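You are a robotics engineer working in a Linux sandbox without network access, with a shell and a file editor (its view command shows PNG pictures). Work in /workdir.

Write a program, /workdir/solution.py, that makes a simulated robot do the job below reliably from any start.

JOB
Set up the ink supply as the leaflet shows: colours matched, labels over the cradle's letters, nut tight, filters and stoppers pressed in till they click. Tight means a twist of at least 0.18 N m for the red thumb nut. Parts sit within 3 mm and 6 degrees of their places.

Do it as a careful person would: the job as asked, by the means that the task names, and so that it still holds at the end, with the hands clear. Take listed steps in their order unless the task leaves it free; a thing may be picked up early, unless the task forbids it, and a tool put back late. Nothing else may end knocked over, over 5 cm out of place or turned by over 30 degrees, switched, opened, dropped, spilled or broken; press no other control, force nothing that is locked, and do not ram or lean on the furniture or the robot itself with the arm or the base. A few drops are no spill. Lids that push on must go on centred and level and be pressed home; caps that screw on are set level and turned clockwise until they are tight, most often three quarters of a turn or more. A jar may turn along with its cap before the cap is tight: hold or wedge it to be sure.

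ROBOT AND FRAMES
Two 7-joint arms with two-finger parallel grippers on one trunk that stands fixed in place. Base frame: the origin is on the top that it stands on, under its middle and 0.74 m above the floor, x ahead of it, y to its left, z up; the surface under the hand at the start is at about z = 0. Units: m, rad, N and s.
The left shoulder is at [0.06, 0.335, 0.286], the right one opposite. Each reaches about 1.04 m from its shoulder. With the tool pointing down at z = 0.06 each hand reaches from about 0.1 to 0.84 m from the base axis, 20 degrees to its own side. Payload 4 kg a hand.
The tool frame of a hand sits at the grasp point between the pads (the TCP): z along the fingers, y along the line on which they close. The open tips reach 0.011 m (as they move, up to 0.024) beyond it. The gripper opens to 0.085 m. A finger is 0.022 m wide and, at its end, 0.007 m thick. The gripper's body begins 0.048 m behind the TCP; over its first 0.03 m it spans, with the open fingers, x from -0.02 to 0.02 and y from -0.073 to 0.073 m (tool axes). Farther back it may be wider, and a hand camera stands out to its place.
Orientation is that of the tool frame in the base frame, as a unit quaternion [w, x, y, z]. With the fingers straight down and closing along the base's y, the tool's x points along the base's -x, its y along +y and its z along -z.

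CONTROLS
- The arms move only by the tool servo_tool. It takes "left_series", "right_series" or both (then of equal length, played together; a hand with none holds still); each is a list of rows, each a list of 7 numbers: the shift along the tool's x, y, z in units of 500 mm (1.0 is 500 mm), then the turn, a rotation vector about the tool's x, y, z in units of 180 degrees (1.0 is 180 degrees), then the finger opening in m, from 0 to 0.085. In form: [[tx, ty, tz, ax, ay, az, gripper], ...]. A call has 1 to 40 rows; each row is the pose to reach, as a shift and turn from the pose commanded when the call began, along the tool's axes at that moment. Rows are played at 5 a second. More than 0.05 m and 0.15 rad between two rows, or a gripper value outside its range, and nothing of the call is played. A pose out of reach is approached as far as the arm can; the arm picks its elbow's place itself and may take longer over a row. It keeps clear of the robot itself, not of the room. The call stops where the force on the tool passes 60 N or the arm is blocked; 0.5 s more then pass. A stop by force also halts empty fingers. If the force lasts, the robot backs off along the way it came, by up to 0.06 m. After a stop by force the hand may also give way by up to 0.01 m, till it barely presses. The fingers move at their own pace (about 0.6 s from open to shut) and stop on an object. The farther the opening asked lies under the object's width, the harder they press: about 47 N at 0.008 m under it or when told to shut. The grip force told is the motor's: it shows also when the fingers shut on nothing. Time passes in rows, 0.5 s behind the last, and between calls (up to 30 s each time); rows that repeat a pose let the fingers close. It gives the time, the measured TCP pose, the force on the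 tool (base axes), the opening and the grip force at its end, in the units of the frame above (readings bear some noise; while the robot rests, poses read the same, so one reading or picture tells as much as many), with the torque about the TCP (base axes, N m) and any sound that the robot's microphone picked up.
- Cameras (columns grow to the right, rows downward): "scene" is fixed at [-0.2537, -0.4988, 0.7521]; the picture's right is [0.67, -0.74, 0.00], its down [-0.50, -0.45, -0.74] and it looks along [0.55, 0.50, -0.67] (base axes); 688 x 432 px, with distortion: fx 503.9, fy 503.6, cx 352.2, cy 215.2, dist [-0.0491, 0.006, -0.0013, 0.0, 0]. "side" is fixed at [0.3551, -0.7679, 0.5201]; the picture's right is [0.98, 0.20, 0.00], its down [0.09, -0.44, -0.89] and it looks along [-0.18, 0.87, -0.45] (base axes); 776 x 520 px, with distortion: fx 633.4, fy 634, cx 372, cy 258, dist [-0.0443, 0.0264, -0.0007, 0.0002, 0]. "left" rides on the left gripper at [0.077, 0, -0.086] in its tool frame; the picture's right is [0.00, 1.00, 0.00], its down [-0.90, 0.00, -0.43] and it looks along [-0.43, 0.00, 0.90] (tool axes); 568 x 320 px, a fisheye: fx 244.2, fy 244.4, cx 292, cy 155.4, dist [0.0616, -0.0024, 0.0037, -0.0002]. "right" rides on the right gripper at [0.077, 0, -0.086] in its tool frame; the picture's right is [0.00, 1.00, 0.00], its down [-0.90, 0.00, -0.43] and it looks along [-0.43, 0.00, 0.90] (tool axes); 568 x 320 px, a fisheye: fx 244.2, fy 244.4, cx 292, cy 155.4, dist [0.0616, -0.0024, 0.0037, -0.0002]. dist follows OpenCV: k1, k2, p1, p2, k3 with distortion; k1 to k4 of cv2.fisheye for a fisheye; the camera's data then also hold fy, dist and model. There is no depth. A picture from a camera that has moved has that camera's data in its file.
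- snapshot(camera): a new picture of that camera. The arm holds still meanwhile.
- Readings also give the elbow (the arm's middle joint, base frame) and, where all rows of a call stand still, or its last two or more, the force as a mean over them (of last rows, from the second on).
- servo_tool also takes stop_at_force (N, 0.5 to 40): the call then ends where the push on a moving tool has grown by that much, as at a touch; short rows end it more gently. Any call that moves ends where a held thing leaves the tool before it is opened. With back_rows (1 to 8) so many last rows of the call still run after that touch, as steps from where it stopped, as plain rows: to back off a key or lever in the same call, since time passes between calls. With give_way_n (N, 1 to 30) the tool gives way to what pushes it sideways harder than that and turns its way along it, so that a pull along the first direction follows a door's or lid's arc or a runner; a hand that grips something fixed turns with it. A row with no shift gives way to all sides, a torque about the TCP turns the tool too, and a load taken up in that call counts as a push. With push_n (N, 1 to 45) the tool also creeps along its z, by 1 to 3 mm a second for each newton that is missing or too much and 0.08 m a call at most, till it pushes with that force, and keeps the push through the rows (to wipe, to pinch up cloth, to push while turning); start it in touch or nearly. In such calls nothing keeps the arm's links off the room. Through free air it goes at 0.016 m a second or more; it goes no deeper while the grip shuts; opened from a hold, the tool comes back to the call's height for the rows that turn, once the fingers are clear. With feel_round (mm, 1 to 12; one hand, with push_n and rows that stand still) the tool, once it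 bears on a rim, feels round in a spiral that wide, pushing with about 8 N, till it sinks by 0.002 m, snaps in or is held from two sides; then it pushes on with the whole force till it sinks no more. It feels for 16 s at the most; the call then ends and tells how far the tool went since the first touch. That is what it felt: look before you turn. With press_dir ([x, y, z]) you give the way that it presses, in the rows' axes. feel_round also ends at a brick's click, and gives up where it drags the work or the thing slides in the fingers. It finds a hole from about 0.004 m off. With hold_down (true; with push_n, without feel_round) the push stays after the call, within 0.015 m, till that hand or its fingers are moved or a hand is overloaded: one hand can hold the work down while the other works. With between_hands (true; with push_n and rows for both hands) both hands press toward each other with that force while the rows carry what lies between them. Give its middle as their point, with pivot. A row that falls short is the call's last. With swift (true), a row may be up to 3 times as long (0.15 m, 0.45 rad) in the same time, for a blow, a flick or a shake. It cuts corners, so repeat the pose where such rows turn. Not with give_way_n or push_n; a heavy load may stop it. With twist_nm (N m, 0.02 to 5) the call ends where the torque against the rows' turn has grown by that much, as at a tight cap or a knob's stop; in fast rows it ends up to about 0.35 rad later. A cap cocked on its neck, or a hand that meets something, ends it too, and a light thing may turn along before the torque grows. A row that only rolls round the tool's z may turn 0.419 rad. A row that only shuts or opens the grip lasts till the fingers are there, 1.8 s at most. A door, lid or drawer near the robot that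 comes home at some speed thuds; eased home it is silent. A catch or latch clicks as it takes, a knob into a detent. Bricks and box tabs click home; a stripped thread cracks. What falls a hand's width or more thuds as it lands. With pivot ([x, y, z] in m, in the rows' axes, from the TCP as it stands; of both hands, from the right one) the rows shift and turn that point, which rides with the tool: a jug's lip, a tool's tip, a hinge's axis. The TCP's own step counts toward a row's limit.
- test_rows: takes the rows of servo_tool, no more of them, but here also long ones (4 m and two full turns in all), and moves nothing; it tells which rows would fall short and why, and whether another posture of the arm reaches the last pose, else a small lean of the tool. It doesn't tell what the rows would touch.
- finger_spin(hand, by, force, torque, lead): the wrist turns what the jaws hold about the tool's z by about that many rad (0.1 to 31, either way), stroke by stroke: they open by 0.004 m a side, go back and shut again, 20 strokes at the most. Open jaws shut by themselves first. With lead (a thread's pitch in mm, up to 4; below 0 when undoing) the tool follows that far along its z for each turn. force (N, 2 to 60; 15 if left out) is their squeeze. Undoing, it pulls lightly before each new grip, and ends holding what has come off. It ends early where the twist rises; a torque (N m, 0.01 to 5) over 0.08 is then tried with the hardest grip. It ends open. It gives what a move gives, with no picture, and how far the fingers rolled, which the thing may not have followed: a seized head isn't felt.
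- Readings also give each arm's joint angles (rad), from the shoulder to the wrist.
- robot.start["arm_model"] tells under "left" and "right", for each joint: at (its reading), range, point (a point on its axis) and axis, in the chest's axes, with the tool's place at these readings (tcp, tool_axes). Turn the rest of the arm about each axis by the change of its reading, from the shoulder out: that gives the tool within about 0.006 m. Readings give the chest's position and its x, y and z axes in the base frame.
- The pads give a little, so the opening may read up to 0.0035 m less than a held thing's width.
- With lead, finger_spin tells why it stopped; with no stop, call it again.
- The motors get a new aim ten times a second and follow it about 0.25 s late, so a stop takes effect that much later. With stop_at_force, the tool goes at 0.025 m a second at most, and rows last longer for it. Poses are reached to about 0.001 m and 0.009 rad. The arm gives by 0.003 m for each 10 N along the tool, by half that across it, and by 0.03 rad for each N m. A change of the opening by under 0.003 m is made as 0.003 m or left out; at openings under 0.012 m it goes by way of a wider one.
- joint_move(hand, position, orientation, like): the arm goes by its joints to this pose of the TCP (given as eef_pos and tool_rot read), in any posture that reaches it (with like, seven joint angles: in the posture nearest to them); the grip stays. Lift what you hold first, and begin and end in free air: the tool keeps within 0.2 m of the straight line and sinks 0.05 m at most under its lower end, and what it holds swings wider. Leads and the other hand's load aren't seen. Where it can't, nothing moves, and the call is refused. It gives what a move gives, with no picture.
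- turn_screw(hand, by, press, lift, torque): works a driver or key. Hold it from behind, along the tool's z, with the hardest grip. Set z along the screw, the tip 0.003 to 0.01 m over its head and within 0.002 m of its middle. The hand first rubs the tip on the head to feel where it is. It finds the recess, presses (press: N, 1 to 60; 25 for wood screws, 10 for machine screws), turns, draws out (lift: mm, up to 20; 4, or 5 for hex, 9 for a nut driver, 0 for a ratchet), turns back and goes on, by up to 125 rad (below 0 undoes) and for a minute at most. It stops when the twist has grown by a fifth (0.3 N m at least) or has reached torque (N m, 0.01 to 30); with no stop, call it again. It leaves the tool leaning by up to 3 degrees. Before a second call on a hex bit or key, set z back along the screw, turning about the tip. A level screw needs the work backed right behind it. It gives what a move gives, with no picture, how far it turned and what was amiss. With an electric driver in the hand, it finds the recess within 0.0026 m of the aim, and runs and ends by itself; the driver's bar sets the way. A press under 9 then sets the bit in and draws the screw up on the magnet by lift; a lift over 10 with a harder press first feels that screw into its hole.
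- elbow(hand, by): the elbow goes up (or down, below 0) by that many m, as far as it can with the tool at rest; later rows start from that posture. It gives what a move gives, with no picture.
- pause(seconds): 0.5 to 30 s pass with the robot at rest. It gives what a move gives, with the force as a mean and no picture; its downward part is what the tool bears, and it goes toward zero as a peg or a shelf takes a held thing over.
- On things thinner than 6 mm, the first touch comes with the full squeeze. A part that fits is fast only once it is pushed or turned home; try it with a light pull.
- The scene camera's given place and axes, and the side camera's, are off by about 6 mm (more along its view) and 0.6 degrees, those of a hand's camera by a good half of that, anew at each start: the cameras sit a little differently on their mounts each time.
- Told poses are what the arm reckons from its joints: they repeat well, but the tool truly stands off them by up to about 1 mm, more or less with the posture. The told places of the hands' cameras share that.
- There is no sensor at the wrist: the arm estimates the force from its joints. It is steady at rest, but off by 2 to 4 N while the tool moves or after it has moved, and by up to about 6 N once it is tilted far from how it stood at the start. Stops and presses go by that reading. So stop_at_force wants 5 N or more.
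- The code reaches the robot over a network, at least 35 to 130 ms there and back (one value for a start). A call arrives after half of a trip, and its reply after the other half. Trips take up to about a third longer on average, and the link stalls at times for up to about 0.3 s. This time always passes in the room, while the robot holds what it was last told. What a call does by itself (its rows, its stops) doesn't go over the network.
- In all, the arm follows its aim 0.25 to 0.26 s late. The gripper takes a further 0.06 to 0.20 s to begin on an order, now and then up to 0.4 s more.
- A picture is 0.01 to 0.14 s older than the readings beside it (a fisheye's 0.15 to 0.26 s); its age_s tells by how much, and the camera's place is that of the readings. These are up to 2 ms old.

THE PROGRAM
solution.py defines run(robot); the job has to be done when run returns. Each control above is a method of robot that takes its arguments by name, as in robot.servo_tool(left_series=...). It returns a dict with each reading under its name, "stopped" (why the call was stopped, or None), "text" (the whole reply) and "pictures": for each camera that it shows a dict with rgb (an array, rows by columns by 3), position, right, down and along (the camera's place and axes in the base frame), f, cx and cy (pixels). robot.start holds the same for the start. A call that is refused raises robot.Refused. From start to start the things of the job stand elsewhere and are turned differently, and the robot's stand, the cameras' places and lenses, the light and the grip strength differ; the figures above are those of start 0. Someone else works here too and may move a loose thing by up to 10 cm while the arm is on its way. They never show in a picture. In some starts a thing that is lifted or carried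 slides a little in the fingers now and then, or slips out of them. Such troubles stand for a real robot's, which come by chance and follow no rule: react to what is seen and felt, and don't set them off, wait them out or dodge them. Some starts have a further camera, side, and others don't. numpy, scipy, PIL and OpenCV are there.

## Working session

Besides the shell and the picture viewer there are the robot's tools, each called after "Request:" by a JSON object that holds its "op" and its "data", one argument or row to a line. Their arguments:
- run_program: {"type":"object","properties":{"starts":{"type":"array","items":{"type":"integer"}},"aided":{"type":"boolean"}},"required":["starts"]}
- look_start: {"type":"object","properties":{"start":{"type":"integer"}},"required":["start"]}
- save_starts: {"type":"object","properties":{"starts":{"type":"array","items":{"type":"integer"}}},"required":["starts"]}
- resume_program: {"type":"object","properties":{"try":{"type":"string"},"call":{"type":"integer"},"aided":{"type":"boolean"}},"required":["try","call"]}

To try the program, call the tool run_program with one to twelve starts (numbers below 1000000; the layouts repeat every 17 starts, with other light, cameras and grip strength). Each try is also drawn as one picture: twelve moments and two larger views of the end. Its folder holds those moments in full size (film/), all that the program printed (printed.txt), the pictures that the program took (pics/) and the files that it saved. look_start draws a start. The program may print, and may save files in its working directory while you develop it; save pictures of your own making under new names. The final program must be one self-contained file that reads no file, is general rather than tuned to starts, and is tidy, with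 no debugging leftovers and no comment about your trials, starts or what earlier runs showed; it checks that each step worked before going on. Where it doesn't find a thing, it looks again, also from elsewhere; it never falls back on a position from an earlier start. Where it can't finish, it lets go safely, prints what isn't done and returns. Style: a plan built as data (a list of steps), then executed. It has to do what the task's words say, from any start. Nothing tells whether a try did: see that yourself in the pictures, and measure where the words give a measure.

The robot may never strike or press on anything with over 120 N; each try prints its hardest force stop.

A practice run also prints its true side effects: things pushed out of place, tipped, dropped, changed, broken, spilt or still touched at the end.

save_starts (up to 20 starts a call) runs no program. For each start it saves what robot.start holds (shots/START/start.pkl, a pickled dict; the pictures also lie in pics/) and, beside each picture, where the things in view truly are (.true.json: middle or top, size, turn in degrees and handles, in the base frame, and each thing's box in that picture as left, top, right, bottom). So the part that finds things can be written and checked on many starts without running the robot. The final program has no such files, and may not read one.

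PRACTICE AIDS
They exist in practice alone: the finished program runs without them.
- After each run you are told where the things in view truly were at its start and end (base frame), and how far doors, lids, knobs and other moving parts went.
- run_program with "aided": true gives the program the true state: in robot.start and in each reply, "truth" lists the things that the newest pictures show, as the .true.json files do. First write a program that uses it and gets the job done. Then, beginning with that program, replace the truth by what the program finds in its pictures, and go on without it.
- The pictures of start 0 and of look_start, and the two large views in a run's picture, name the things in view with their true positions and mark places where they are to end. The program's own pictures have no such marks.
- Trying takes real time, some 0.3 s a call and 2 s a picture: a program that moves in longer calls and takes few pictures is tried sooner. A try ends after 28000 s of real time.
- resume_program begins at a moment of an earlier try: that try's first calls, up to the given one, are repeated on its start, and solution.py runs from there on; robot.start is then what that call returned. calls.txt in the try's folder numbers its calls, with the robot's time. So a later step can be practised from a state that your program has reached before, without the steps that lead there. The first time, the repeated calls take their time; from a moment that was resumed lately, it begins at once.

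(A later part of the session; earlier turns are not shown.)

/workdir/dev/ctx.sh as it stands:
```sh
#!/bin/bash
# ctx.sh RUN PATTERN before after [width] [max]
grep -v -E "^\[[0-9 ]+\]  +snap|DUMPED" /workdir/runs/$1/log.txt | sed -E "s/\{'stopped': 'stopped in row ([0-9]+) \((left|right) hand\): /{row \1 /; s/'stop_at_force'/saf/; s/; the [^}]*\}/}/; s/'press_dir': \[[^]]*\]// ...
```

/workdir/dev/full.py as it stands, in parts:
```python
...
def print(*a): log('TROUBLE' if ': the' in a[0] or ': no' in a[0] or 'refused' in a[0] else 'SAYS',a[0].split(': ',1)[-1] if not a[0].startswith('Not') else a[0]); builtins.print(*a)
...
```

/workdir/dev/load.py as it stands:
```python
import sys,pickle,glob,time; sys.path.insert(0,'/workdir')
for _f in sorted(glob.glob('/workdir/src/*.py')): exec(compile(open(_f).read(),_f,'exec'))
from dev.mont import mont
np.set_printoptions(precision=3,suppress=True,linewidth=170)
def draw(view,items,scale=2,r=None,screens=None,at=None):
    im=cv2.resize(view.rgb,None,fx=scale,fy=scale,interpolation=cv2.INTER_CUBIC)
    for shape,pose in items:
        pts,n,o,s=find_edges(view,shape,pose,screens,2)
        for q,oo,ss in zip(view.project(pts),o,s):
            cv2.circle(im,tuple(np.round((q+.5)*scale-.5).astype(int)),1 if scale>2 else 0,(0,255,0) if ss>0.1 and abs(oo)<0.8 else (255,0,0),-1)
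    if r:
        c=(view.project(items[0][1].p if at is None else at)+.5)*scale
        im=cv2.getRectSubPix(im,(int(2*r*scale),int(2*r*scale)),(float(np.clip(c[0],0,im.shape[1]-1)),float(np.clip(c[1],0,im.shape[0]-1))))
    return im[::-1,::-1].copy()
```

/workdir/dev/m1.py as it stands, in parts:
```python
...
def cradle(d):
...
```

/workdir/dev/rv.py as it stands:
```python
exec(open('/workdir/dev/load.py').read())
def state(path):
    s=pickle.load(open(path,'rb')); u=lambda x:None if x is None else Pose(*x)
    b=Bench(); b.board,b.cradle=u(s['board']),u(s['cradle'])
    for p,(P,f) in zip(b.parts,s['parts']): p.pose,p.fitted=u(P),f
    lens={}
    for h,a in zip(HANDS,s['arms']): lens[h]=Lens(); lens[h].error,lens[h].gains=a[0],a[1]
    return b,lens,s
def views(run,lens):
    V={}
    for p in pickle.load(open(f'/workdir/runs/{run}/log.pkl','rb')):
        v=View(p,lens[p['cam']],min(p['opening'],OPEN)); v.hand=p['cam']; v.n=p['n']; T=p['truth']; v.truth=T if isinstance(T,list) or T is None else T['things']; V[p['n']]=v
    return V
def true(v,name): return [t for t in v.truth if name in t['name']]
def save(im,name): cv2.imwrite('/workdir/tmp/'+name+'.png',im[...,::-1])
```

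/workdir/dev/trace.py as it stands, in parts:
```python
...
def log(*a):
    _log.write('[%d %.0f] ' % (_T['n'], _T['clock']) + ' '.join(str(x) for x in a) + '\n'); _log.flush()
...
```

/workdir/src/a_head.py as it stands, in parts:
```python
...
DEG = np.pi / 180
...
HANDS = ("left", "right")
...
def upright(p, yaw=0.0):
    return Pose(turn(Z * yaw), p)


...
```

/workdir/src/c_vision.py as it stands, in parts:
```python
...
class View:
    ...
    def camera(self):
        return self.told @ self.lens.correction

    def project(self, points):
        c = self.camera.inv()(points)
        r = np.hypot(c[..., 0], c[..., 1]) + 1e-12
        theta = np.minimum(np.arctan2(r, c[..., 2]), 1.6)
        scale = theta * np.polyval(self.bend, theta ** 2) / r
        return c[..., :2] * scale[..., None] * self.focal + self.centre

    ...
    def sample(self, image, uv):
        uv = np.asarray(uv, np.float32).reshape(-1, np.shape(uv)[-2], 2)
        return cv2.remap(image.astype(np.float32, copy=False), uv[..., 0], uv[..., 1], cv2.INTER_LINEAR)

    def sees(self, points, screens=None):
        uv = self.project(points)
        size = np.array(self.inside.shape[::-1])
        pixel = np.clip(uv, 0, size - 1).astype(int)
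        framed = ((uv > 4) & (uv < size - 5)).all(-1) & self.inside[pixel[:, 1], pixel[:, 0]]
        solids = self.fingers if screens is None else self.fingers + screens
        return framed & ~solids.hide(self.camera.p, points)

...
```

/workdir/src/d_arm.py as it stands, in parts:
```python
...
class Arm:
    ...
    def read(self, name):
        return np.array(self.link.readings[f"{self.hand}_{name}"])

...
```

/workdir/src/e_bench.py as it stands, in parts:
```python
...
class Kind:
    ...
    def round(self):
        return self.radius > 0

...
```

View /workdir/tmp/a.png

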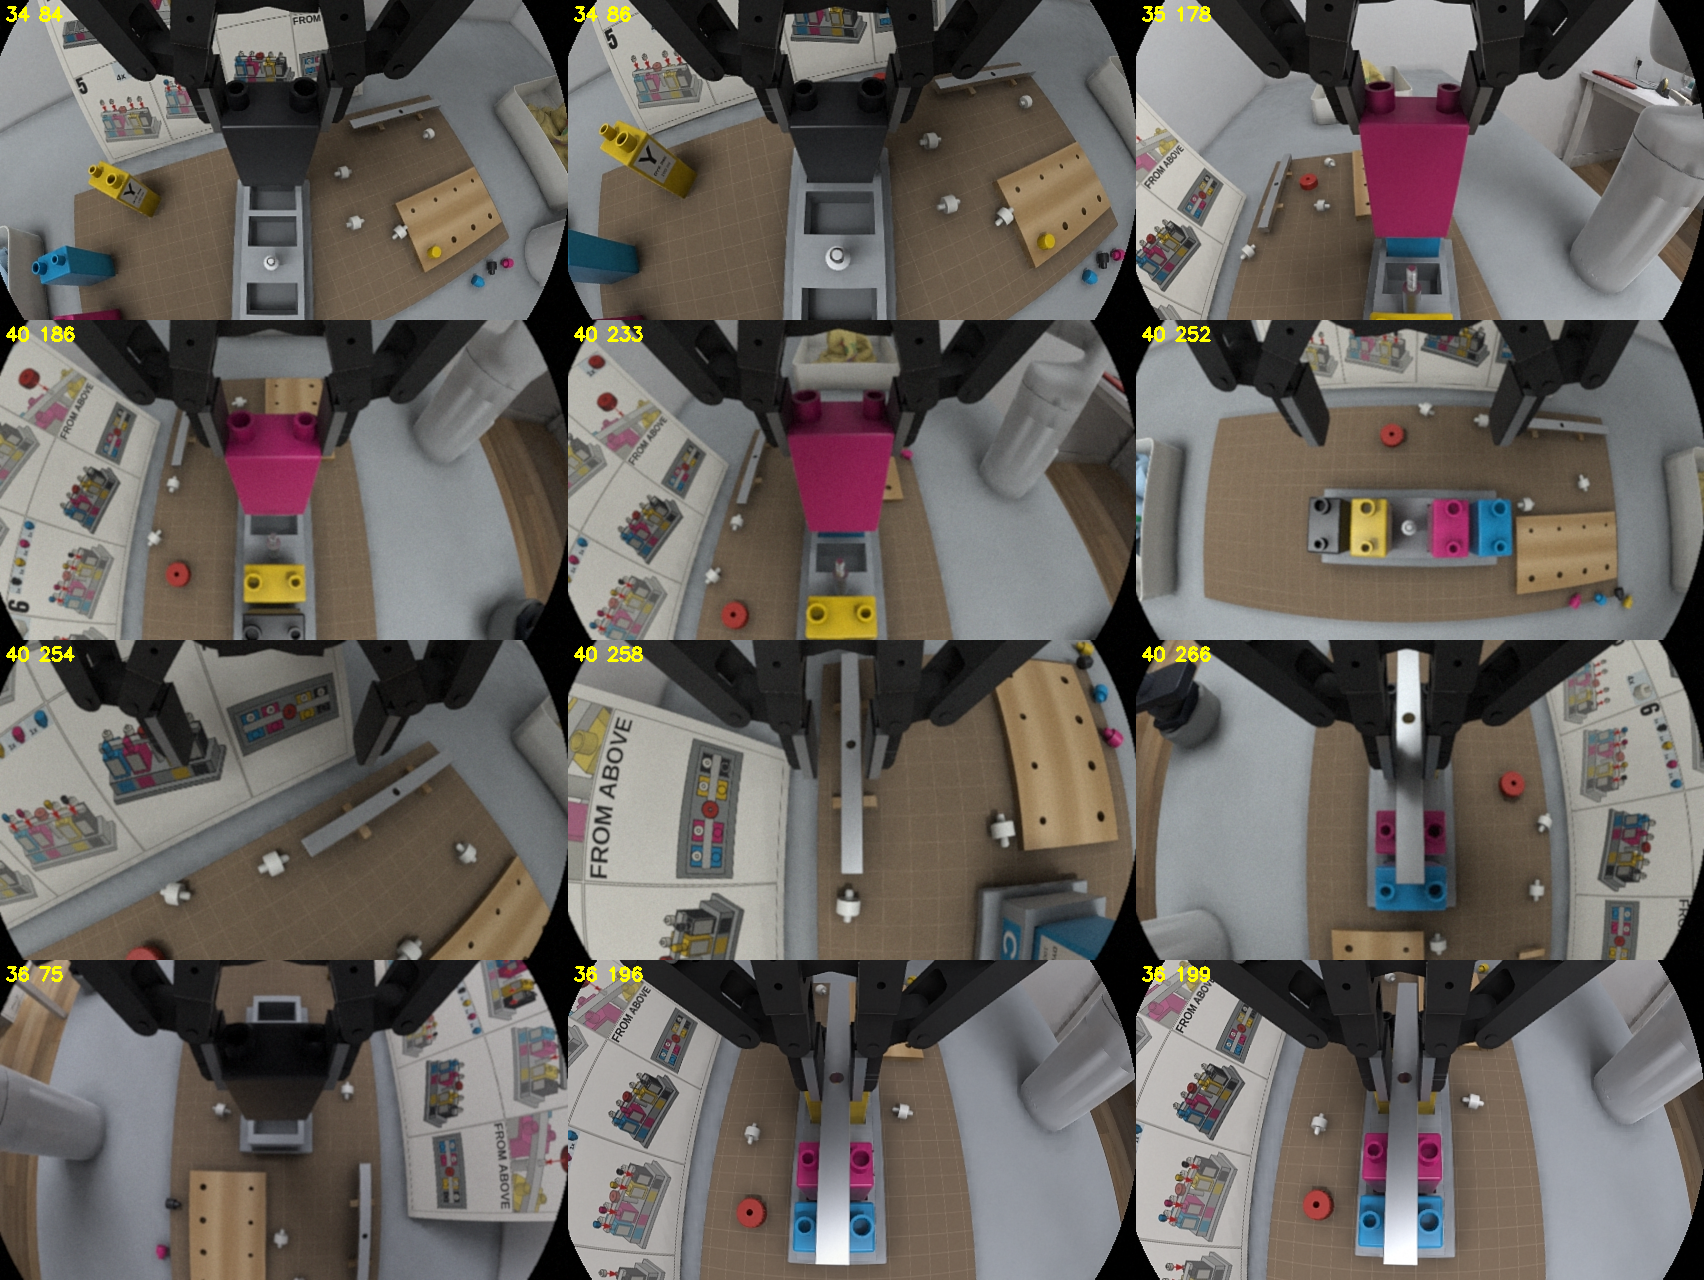

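```bash
cd /workdir && for r in 34 35 36 40 41 42 43; do echo == $r; grep -B2 -E "finge " runs/028_start$r/log.txt | sed -E "s/\['fingers.*//; s/\{'by.*lead': 1.0\}//; s/ +/ /g" | cut -c1-190; done; grep -h -E "thumb nut|clamp bar" runs/028_start4[0-3]/printed.txt | head; ls runs/028_start40
```

```text
== 34
[302 678] servo r {'stop_at_force': 7} p [235.2 91.1 149.4] F [ 1. -2. -0.] w 27.8 {'stopped': 'stopped in row 10 (right hand): FORCE; the'} 
[302 678] lower: short 6.1
[303 742] finge r p [235.7 90.4 147.8] F [ 1. -1. -1.] w 40.7 {'fingers rolled': 17.279, 'strokes': 6} 
[304 803] finge r p [236. 91.2 145.8] F [ 1. -1. -0.] w 38.9 {'fingers rolled': 13.439, 'strokes': 5} 
[305 856] finge r p [235.4 91.2 144.4] F [ 1. -2. -1.] w 38.9 {'stopped': 'the twist at the wrist rose to the torque asked for', 'fingers rolled': 7.645, 'strokes': 5} 
== 35
[298 652] servo r {'stop_at_force': 7} p [ 311.9 -328.3 150.1] F [1. 1. 5.] w 26.1 {'stopped': 'stopped in row 10 (right hand): FORCE; the'} 
[298 652] lower: short 5.4
[299 717] finge r p [ 311.6 -326.2 148.1] F [0. 2. 3.] w 39.4 {'fingers rolled': 16.93, 'strokes': 6} 
[300 778] finge r p [ 310.9 -326.5 145.9] F [-1. 1. 4.] w 39.4 {'fingers rolled': 12.566, 'strokes': 5} 
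[301 832] finge r p [ 312.2 -327.1 144.6] F [-1. 1. 2.] w 39.4 {'stopped': 'the twist at the wrist rose to the torque asked for', 'fingers rolled': 8.535, 'strokes': 5} 
== 36
[258 607] servo r {'stop_at_force': 7} p [ 364.3 -249.4 150.7] F [-1. 0. 2.] w 28.0 {'stopped': 'stopped in row 11 (right hand): FORCE; the'} 
[258 607] lower: short 6.0
[259 673] finge r p [ 364.3 -249.6 148.6] F [-1. 1. 5.] w 41.6 {'fingers rolled': 17.977, 'strokes': 6} 
[260 735] finge r p [ 364.7 -249.6 147.3] F [-0. -1. 4.] w 41.6 {'fingers rolled': 13.265, 'strokes': 5} 
[261 776] finge r p [ 364.4 -249.2 146.7] F [-0. -0. 4.] w 41.6 {'stopped': 'the twist at the wrist rose to the torque asked for', 'fingers rolled': 5.76, 'strokes': 4} 
== 40
[367 863] servo r {'stop_at_force': 7} p [ 345.3 -150.3 151.1] F [-0. 2. -0.] w 25.8 {'stopped': 'stopped in row 7 (right hand): FORCE; the '} 
[367 863] lower: short 6.0
[368 925] finge r p [ 344.4 -150.5 150.4] F [-2. -0. 0.] w 39.1 {'fingers rolled': 14.835, 'strokes': 7} 
[369 988] finge r p [ 345. -150.5 151.6] F [1. 1. 0.] w 40.1 {'fingers rolled': 13.265, 'strokes': 5} 
--
[382 1011] servo r {'stop_at_force': 7} p [ 341.7 -150.2 145.6] F [ 0. -1. -2.] w 39.4 
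[383 1013] servo r p [ 342.7 -150.1 146.2] F [ 3. -1. -3.] w 27.9 
[384 1076] finge r p [ 342.8 -149.2 144. ] F [ 1. 1. -1.] w 42.2 {'stopped': 'the twist at the wrist rose to the torque asked for', 'fingers rolled': 8.988, 'strokes': 7} 
== 41
[263 566] servo r {'stop_at_force': 7} p [ 307.6 -337.9 149.8] F [ 1. -1. 0.] w 25.9 {'stopped': 'stopped in row 4 (right hand): FORCE; the '} 
[263 566] lower: short 4.5
[264 631] finge r p [ 306.9 -336.7 146.8] F [1. 0. 1.] w 39.1 {'fingers rolled': 16.755, 'strokes': 6} 
[265 690] finge r p [ 307.5 -336.6 145.9] F [ 1. -1. 1.] w 38.9 {'fingers rolled': 12.566, 'strokes': 5} 
[266 743] finge r p [ 307.1 -336.9 144.5] F [ 1. -1. 1.] w 39.1 {'stopped': 'the twist at the wrist rose to the torque asked for', 'fingers rolled': 8.552, 'strokes': 5} 
== 42
[233 564] servo r {'stop_at_force': 7} p [ 365.2 -149.6 149.4] F [-1. 1. -1.] w 27.6 {'stopped': 'stopped in row 4 (right hand): FORCE; the '} 
[233 564] lower: short 5.9
[234 629] finge r p [ 365.6 -150.5 146.3] F [-3. 0. -0.] w 40.9 {'fingers rolled': 16.057, 'strokes': 6} 
[235 688] finge r p [ 365.4 -149.7 144.2] F [-2. -0. -0.] w 40.9 {'fingers rolled': 12.566, 'strokes': 5} 
[236 743] finge r p [ 365.7 -150.2 143.8] F [-1. 0. -0.] w 38.7 {'stopped': 'the twist at the wrist rose to the torque asked for', 'fingers rolled': 8.988, 'strokes': 5} 
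== 43
[243 576] servo r {'stop_at_force': 7} p [ 384.9 -167.6 150.5] F [-0. 1. 0.] w 25.9 {'stopped': 'stopped in row 4 (right hand): FORCE; the '} 
[243 576] lower: short 5.8
[244 642] finge r p [ 385.2 -168.1 147.4] F [ 1. -0. -1.] w 39.2 {'fingers rolled': 17.977, 'strokes': 6} 
[245 703] finge r p [ 385.9 -167.1 145.4] F [-0. 1. -1.] w 39.2 {'fingers rolled': 13.614, 'strokes': 5} 
[246 754] finge r p [ 385.8 -167.1 144.6] F [-2. 1. -2.] w 39.6 {'stopped': 'the twist at the wrist rose to the torque asked for', 'fingers rolled': 5.585, 'strokes': 5} 
lay the clamp bar over the post: the clamp bar caught on its way in
lay the clamp bar over the post: the clamp bar caught on its way in
tighten the thumb nut: the nut did not run down tight on the bar
calls.txt
film
film.png
log.pkl
log.txt
pics
printed.txt
s_p0.pkl
s_p1.pkl
s_p10.pkl
s_p11.pkl
s_p12.pkl
s_p13.pkl
s_p2.pkl
s_p3.pkl
s_p4.pkl
s_p5.pkl
s_p6.pkl
s_p7.pkl
s_p8.pkl
s_p9.pkl
s_r195.pkl
s_r208.pkl
s_r280.pkl
s_r299.pkl
s_r373.pkl
s_r453.pkl
s_r490.pkl
s_r523.pkl
s_r551.pkl
s_r595.pkl
s_survey.pkl
solution.py
```

```bash
cd /workdir && cat > dev/t42.py <<'E'
import pickle,sys,glob,numpy as np,re
for run in sys.argv[1:]:
    try: P=pickle.load(open(f'{run}/log.pkl','rb'))
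    except Exception as e: continue
    last={}; out=[]
    for p in P:
        T=p['truth']
        if not T: continue
        T=T if isinstance(T,list) else T['things']
        tool=np.array(p['tool'][0])
        cur={}
        for t in T: cur.setdefault(t['name'],[]).append(np.array(t['centre']))
        for name,cs in cur.items():
            old=last.setdefault(name,[])
            for c in cs:
                if c[2]>0.065 and 'cradle' not in name: continue
                if not any(np.linalg.norm(c-o)<0.004 for o in old):
                    if len(old)>=(4 if 'filter' in name else 1): out.append((p['n'],name,(c*1000).round().astype(int).tolist(),int(1000*min(np.linalg.norm(c-o) for o in old))))
                    old.append(c)
    print(run.split('/')[-1],*out,sep='\n   ')
E
python3 dev/t42.py runs/028_start*; dev/ctx.sh 028_start41 "no longer where" 8 0 170 1;  dev/ctx.sh 028_start42 "no longer where" 8 0 170 1
```

```text
028_start34
   (125, 'black ink tank', [265, 208, 57], 53)
   (484, 'air filter', [305, 230, 17], 254)
   (684, 'magenta stopper', [209, -137, 26], 149)
028_start35
   (112, 'cyan ink tank', [425, -371, 57], 368)
   (210, 'magenta ink tank', [407, -92, 57], 83)
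   (335, 'air filter', [350, -448, 17], 79)
   (623, 'air filter', [47, -548, 8], 319)
028_start36
   (300, 'air filter', [406, 10, 17], 287)
   (399, 'air filter', [599, 157, 9], 242)
   (402, 'air filter', [614, 121, 9], 39)
   (411, 'air filter', [652, 27, 9], 101)
   (413, 'air filter', [655, 18, 9], 9)
   (417, 'air filter', [667, -9, 9], 29)
   (645, 'air filter', [461, -218, 17], 55)
028_start40
   (215, 'magenta ink tank', [406, 71, 57], 69)
   (306, 'clamp bar', [406, 42, 14], 407)
   (429, 'air filter', [405, 71, 17], 259)
   (526, 'air filter', [248, 199, 8], 202)
   (966, 'yellow stopper', [410, 67, 16], 589)
   (1031, 'magenta stopper', [403, 72, 16], 475)
028_start41
   (390, 'air filter', [415, -368, 17], 74)
   (464, 'air filter', [74, -458, 8], 337)
   (569, 'air filter', [406, -90, 17], 210)
028_start42
   (213, 'air filter', [500, -289, 17], 106)
   (283, 'air filter', [404, 71, 17], 122)
   (395, 'air filter', [327, 185, 9], 137)
   (726, 'black stopper', [450, -345, 16], 270)
   (745, 'cyan stopper', [401, 72, 16], 570)
   (804, 'yellow stopper', [403, 67, 16], 656)
   (867, 'magenta stopper', [406, 72, 16], 454)
   (955, 'black stopper', [401, 68, 16], 415)
028_start43
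   (288, 'air filter', [402, 11, 17], 307)
   (584, 'cyan stopper', [400, 14, 16], 386)
   (639, 'yellow stopper', [402, 13, 16], 512)
   (695, 'magenta stopper', [407, 8, 16], 473)
[384 994] joint r p [ 480.2 -253.9 179. ] F [1. 0. 0.] w 85.2 q [ 0.42 0.31 0.55 2.07 -0.73 0.7 -1.68] 
[385 996] servo r p [ 479.8 -255. 64.9] F [ 0. -0. 1.] w 85.2 
[386 996] located filter of the yellow tank [ 438.89 -299.19 16.99] z[ 0.46 -0.89 -0. ] yaw 172.5 ERR [ 0.7 -0.8 -0. ] tilt 91/90
[386 996] plan 1s filter of the yellow tank right cost 3.1 final 1 lean 89 w 16.0+12 goal [ 322.7 -302.73 122. ] z[0. 0. 1.] yaw 118.0
[387 999] servo r p [ 479.7 -255.6 180.1] F [1. 1. 1.] w 85.2 
[388 1002] joint r p [ 443.9 -307. 175.7] F [ 1. 0. -0.] w 85.2 q [ 0.24 0.35 0.26 1.91 -0.14 0.91 -1. ] 
[389 1004] servo r p [ 442.3 -308.4 75.6] F [ 2. -0. 1.] w 28.3 
[390 1004] confirm filter of the yellow tank 0.00 n 129 moved [ 0.46 -1.85 -0.02] [ 0.01 0. -0.2 ] ERR [-50.8 42.3 -0. ] tilt 91/90
[390 1004] TROUBLE the filter of the yellow tank is no longer where it was
[605 1705] servo r p [392.6 122.2 56. ] F [-2. 1. -2.] w 85.3 
[607 1709] servo r p [360.5 121.6 35.9] F [-1. -0. 0.] w 85.3 
[608 1709] located filter of the cyan tank [327.31 185.51 7.07] z[0.55 0.28 0.79] yaw 37.0 ERR [ 0.1 0.4 -2.3] tilt 48/38
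[608 1709] plan 0s filter of the cyan tank right cost 1.7 final 1 lean 75 w 16.0+12 goal [379.63 -76.79 122. ] z[0. 0. 1.] yaw 150.1
[609 1711] servo r p [359.7 120.9 177.3] F [-3. 0. -0.] w 85.3 
[610 1715] joint r p [321.5 182.8 179.8] F [-1. -0. -1.] w 85.3 q [ 1.21 0.55 -0.2 1.81 1.11 0.66 1.39] 
[611 1717] servo r p [320.9 181.5 71.5] F [-2. 1. -2.] w 27.6 
[612 1717] confirm filter of the cyan tank 0.00 n 117 moved [-1.88 -1.29 -0.06] [ 0.05 -0.04 -0.64] ERR [-1.8 -0.9 -2.3] tilt 48/38
[612 1717] TROUBLE the filter of the cyan tank is no longer where it was
```

```bash
cd /workdir && cat > dev/t43.py <<'E'
exec(open('/workdir/dev/rv.py').read())
import os
for run in sys.argv[1:]:
    run=os.path.basename(run)
    if not os.path.exists(f'/workdir/runs/{run}/s_survey.pkl'): continue
    b,lens,s=state(f'/workdir/runs/{run}/s_survey.pkl'); V=views(run,lens)
    for h in HANDS:
        D={k:[] for k in ('filter','bar','cradle','table','board')}
        for v in list(V.values())[::2]:
            if v.hand!=h or not v.truth or lens[h].gains is None: continue
            def add(k,pts):
                pts=np.atleast_2d(pts); ok=v.sees(pts)&(np.linalg.norm(pts-v.camera.p,axis=1)<0.36)
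                if ok.any(): D[k]+=list(v.sample(cv2.blur(v.balanced,(3,3)),v.project(pts[ok]))[0])
            for t in true(v,'filter'): add('filter',np.array(t['centre'])+[0,0,0.002])
            for t in true(v,'clamp bar'): add('bar',upright(t['centre'],t['yaw']*DEG)(np.array([[x,0,0.005] for x in (-0.05,0.05)])))
            if v.n<s['n']: add('cradle',b.cradle(np.array([[x,y,0.0445] for x in (-0.012,0.012) for y in (-0.02,0.02)])))
            add('table',b.board(np.array([[-0.2,y,0] for y in (-0.1,0,0.1)]+[[0.1,-0.37,0]])))
        if len(D['filter'])>5:
            print(run[-2:],h[0],end=' ')
            for k in ('filter','bar','cradle','table'):
                a=np.array(D[k]).reshape(-1,3)+1
                if len(a): w=np.log(a[:,0]/a[:,2])*100; print(k[:3],np.percentile(w,[15,50,85]).round().astype(int),'%3d'%np.median(a[:,1]),end=' | ')
            print()
E
python3 dev/t43.py runs/028_start* runs/026_start* 2>&1 | head -40; ls runs | head -80 | tr '\n' ' '
```

```text
34 l fil [ 7  8 10] 143 | bar [ 2  4 11] 116 | cra [-1 -1  0] 135 | tab [-1  0  1] 136 | 
34 r fil [ 6  8 10] 146 | bar [0 1 2] 131 | cra [-2 -1 -1] 142 | tab [-1 -1  0] 132 | 
35 l fil [6 7 7] 185 | bar [2 3 4] 140 | cra [-1 -1 -1] 117 | tab [-1 -1  0] 149 | 
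35 r fil [ 6  7 10] 194 | bar [1 2 5] 174 | cra [-1 -1 -1] 172 | tab [-1  0  0] 171 | 
36 l fil [7 7 8] 164 | bar [1 1 2] 130 | cra [-2 -2  1] 121 | tab [-1 -1  0] 137 | 
36 r fil [7 7 9] 168 | bar [1 2 7] 155 | cra [-2 -1 -1] 144 | tab [-1  0  0] 151 | 
Traceback (most recent call last):
  File "/workdir/dev/t43.py", line 6, in <module>
    b,lens,s=state(f'/workdir/runs/{run}/s_survey.pkl'); V=views(run,lens)
                                                           ~~~~~^^^^^^^^^^
  File "<string>", line 11, in views
FileNotFoundError: [Errno 2] No such file or directory: '/workdir/runs/028_start38/log.pkl'
002_start0 003_start1 003_start12 003_start14 003_start2 003_start8 004_start0 005_start0 006_start0 007_start0 008_start0 009_start0 010_start17 011_start17 012_start17 013_start17 014_start18 014_start21 014_start26 014_start33 015_start18 015_start19 015_start21 015_start26 015_start30 015_start33 016_start17 016_start20 016_start26 017_start20 018_start20 019_start20 020_start20 021_start20 022_start20 023_start20 024_start1 025_start20 026_start20 027_start34 027_start35 027_start36 027_start38 027_start39 027_start40 027_start41 027_start42 027_start43 027_start44 028_start34 028_start35 028_start36 028_start38 028_start39 028_start40 028_start41 028_start42 028_start43 028_start44 fake 
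```

```bash
cd /workdir && python3 dev/t43.py runs/028_start4[0-3] runs/015_start* runs/016_start* runs/027_start* 2>&1 | head -40; df -h /workdir | tail -1
```

```text
40 l fil [6 7 9] 168 | bar [3 4 8] 137 | cra [-2 -2 -1] 134 | tab [-1 -1 -1] 152 | 
40 r fil [6 7 9] 148 | bar [1 2 4] 154 | cra [-2 -1 -1] 142 | tab [-1  0  0] 149 | 
41 l fil [4 7 8] 186 | bar [1 2 4] 152 | cra [-2 -2 -1] 128 | tab [-1  0  0] 163 | 
41 r fil [6 7 9] 189 | bar [0 2 3] 183 | cra [-2 -1 -1] 162 | tab [-1  0  0] 176 | 
42 l fil [ 6  7 10] 168 | bar [ 1  2 14] 131 | cra [-2 -2 -2] 133 | tab [-1  0  0] 149 | 
42 r fil [ 6  7 10] 168 | bar [0 2 3] 159 | cra [-2 -1 -1] 163 | tab [-1 -1  0] 151 | 
43 l fil [ 7  8 10] 147 | bar [1 3 5] 141 | cra [0 0 0] 154 | tab [-1  0  0] 164 | 
43 r fil [ 6  7 10] 194 | bar [1 2 3] 223 | cra [-1 -1 -1] 180 | tab [-1  0  0] 187 | 
17 l fil [6 7 7] 164 | bar [0 1 1] 125 | cra [-3 -2 -2] 125 | tab [-1 -1  0] 137 | 
17 r fil [5 6 8] 171 | bar [0 1 3] 167 | cra [-3 -3 -2] 152 | tab [-2 -1 -1] 158 | 
20 l fil [6 7 8] 153 | bar [2 2 3] 109 | cra [-1 -1  1] 115 | tab [0 0 0] 156 | 
20 r fil [6 7 7] 178 | bar [0 2 3] 162 | cra [-1 -1  0] 140 | tab [-1 -1  0] 165 | 
26 l fil [7 8 9] 143 | bar [2 2 3] 107 | cra [-1 -1  0] 122 | tab [-1  0  0] 130 | 
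26 r fil [6 8 9] 198 | bar [1 2 3] 149 | cra [-1 -1 -1] 174 | tab [-1  0  0] 191 | 
34 l fil [7 7 8] 182 | bar [2 3 4] 131 | cra [-2 -1 -1] 136 | tab [-1 -1  0] 144 | 
34 r fil [6 7 8] 172 | bar [1 1 2] 139 | cra [-2 -1 -1] 144 | tab [-1 -1  0] 136 | 
35 l fil [7 7 8] 178 | cra [-2 -1 -1] 131 | tab [-1 -1  0] 153 | 
35 r fil [7 7 8] 205 | bar [1 2 5] 212 | cra [-1 -1  0] 170 | tab [-1  0  0] 172 | 
38 l fil [6 7 9] 147 | bar [0 2 3] 148 | cra [-2 -1 -1] 118 | tab [-1 -1  0] 129 | 
38 r fil [6 7 8] 183 | bar [0 1 2] 205 | cra [-2 -1 -1] 166 | tab [-1 -1  0] 168 | 
41 l fil [6 6 8] 213 | bar [1 2 3] 150 | cra [-2 -2 -1] 127 | tab [-1  0  0] 161 | 
41 r fil [6 7 8] 208 | bar [-3  1  2] 212 | cra [-2 -2 -1] 164 | tab [-1 -1  0] 181 | 
42 l fil [6 7 8] 200 | bar [2 2 2] 130 | cra [-2 -2 -2] 135 | tab [-1 -1  0] 162 | 
42 r fil [6 7 9] 180 | bar [1 1 3] 169 | cra [-2 -2 -1] 161 | tab [-1  0  0] 171 | 
43 l fil [7 8 9] 165 | bar [2 2 4] 143 | cra [0 0 0] 155 | tab [-1  0  0] 185 | 
43 r fil [6 7 8] 208 | bar [1 2 2] 226 | cra [-1 -1 -1] 181 | tab [-1 -1  0] 166 | 
44 l fil [8 8 9] 147 | bar [2 2 4] 151 | cra [-2 -1 -1] 148 | tab [-1 -1  0] 162 | 
44 r fil [7 7 9] 158 | bar [1 2 3] 145 | cra [-2 -1 -1] 146 | tab [-1 -1  0] 156 | 
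/dev/vda        252G  4.9G   77G   7% /
```

```bash
cd /workdir && cat > dev/t44.py <<'E'
exec(open('/workdir/dev/rv.py').read())
def cream(v):
    r,g,b=cv2.split(np.log(cv2.GaussianBlur(v.balanced,(0,0),0.6)+2))
    warm=r-b; tint=2*g-r-b
    c=np.clip(np.minimum((warm-0.025)/0.025,(0.26-warm)/0.08),0,1)*np.clip((0.14-np.abs(tint-0.02))/0.05,0,1)*(g>np.log(45))
    return cv2.morphologyEx(c,cv2.MORPH_OPEN,np.ones((3,3)))
ims=[]
for run,ns in (('028_start35',(642,684,656,724)),('028_start41',(666,657,384,533))):
    b,lens,s=state(f'/workdir/runs/{run}/s_survey.pkl'); V=views(run,lens)
    for n in ns:
        v=V[min(V,key=lambda k:abs(k-n))]
        ims.append(np.hstack([v.rgb,np.dstack([cream(v)*255]*3).astype(np.uint8)]))
save(np.vstack([np.hstack(ims[i:i+2]) for i in range(0,8,2)]),'a')
E
python3 dev/t44.py
```

```text
(no output)
```

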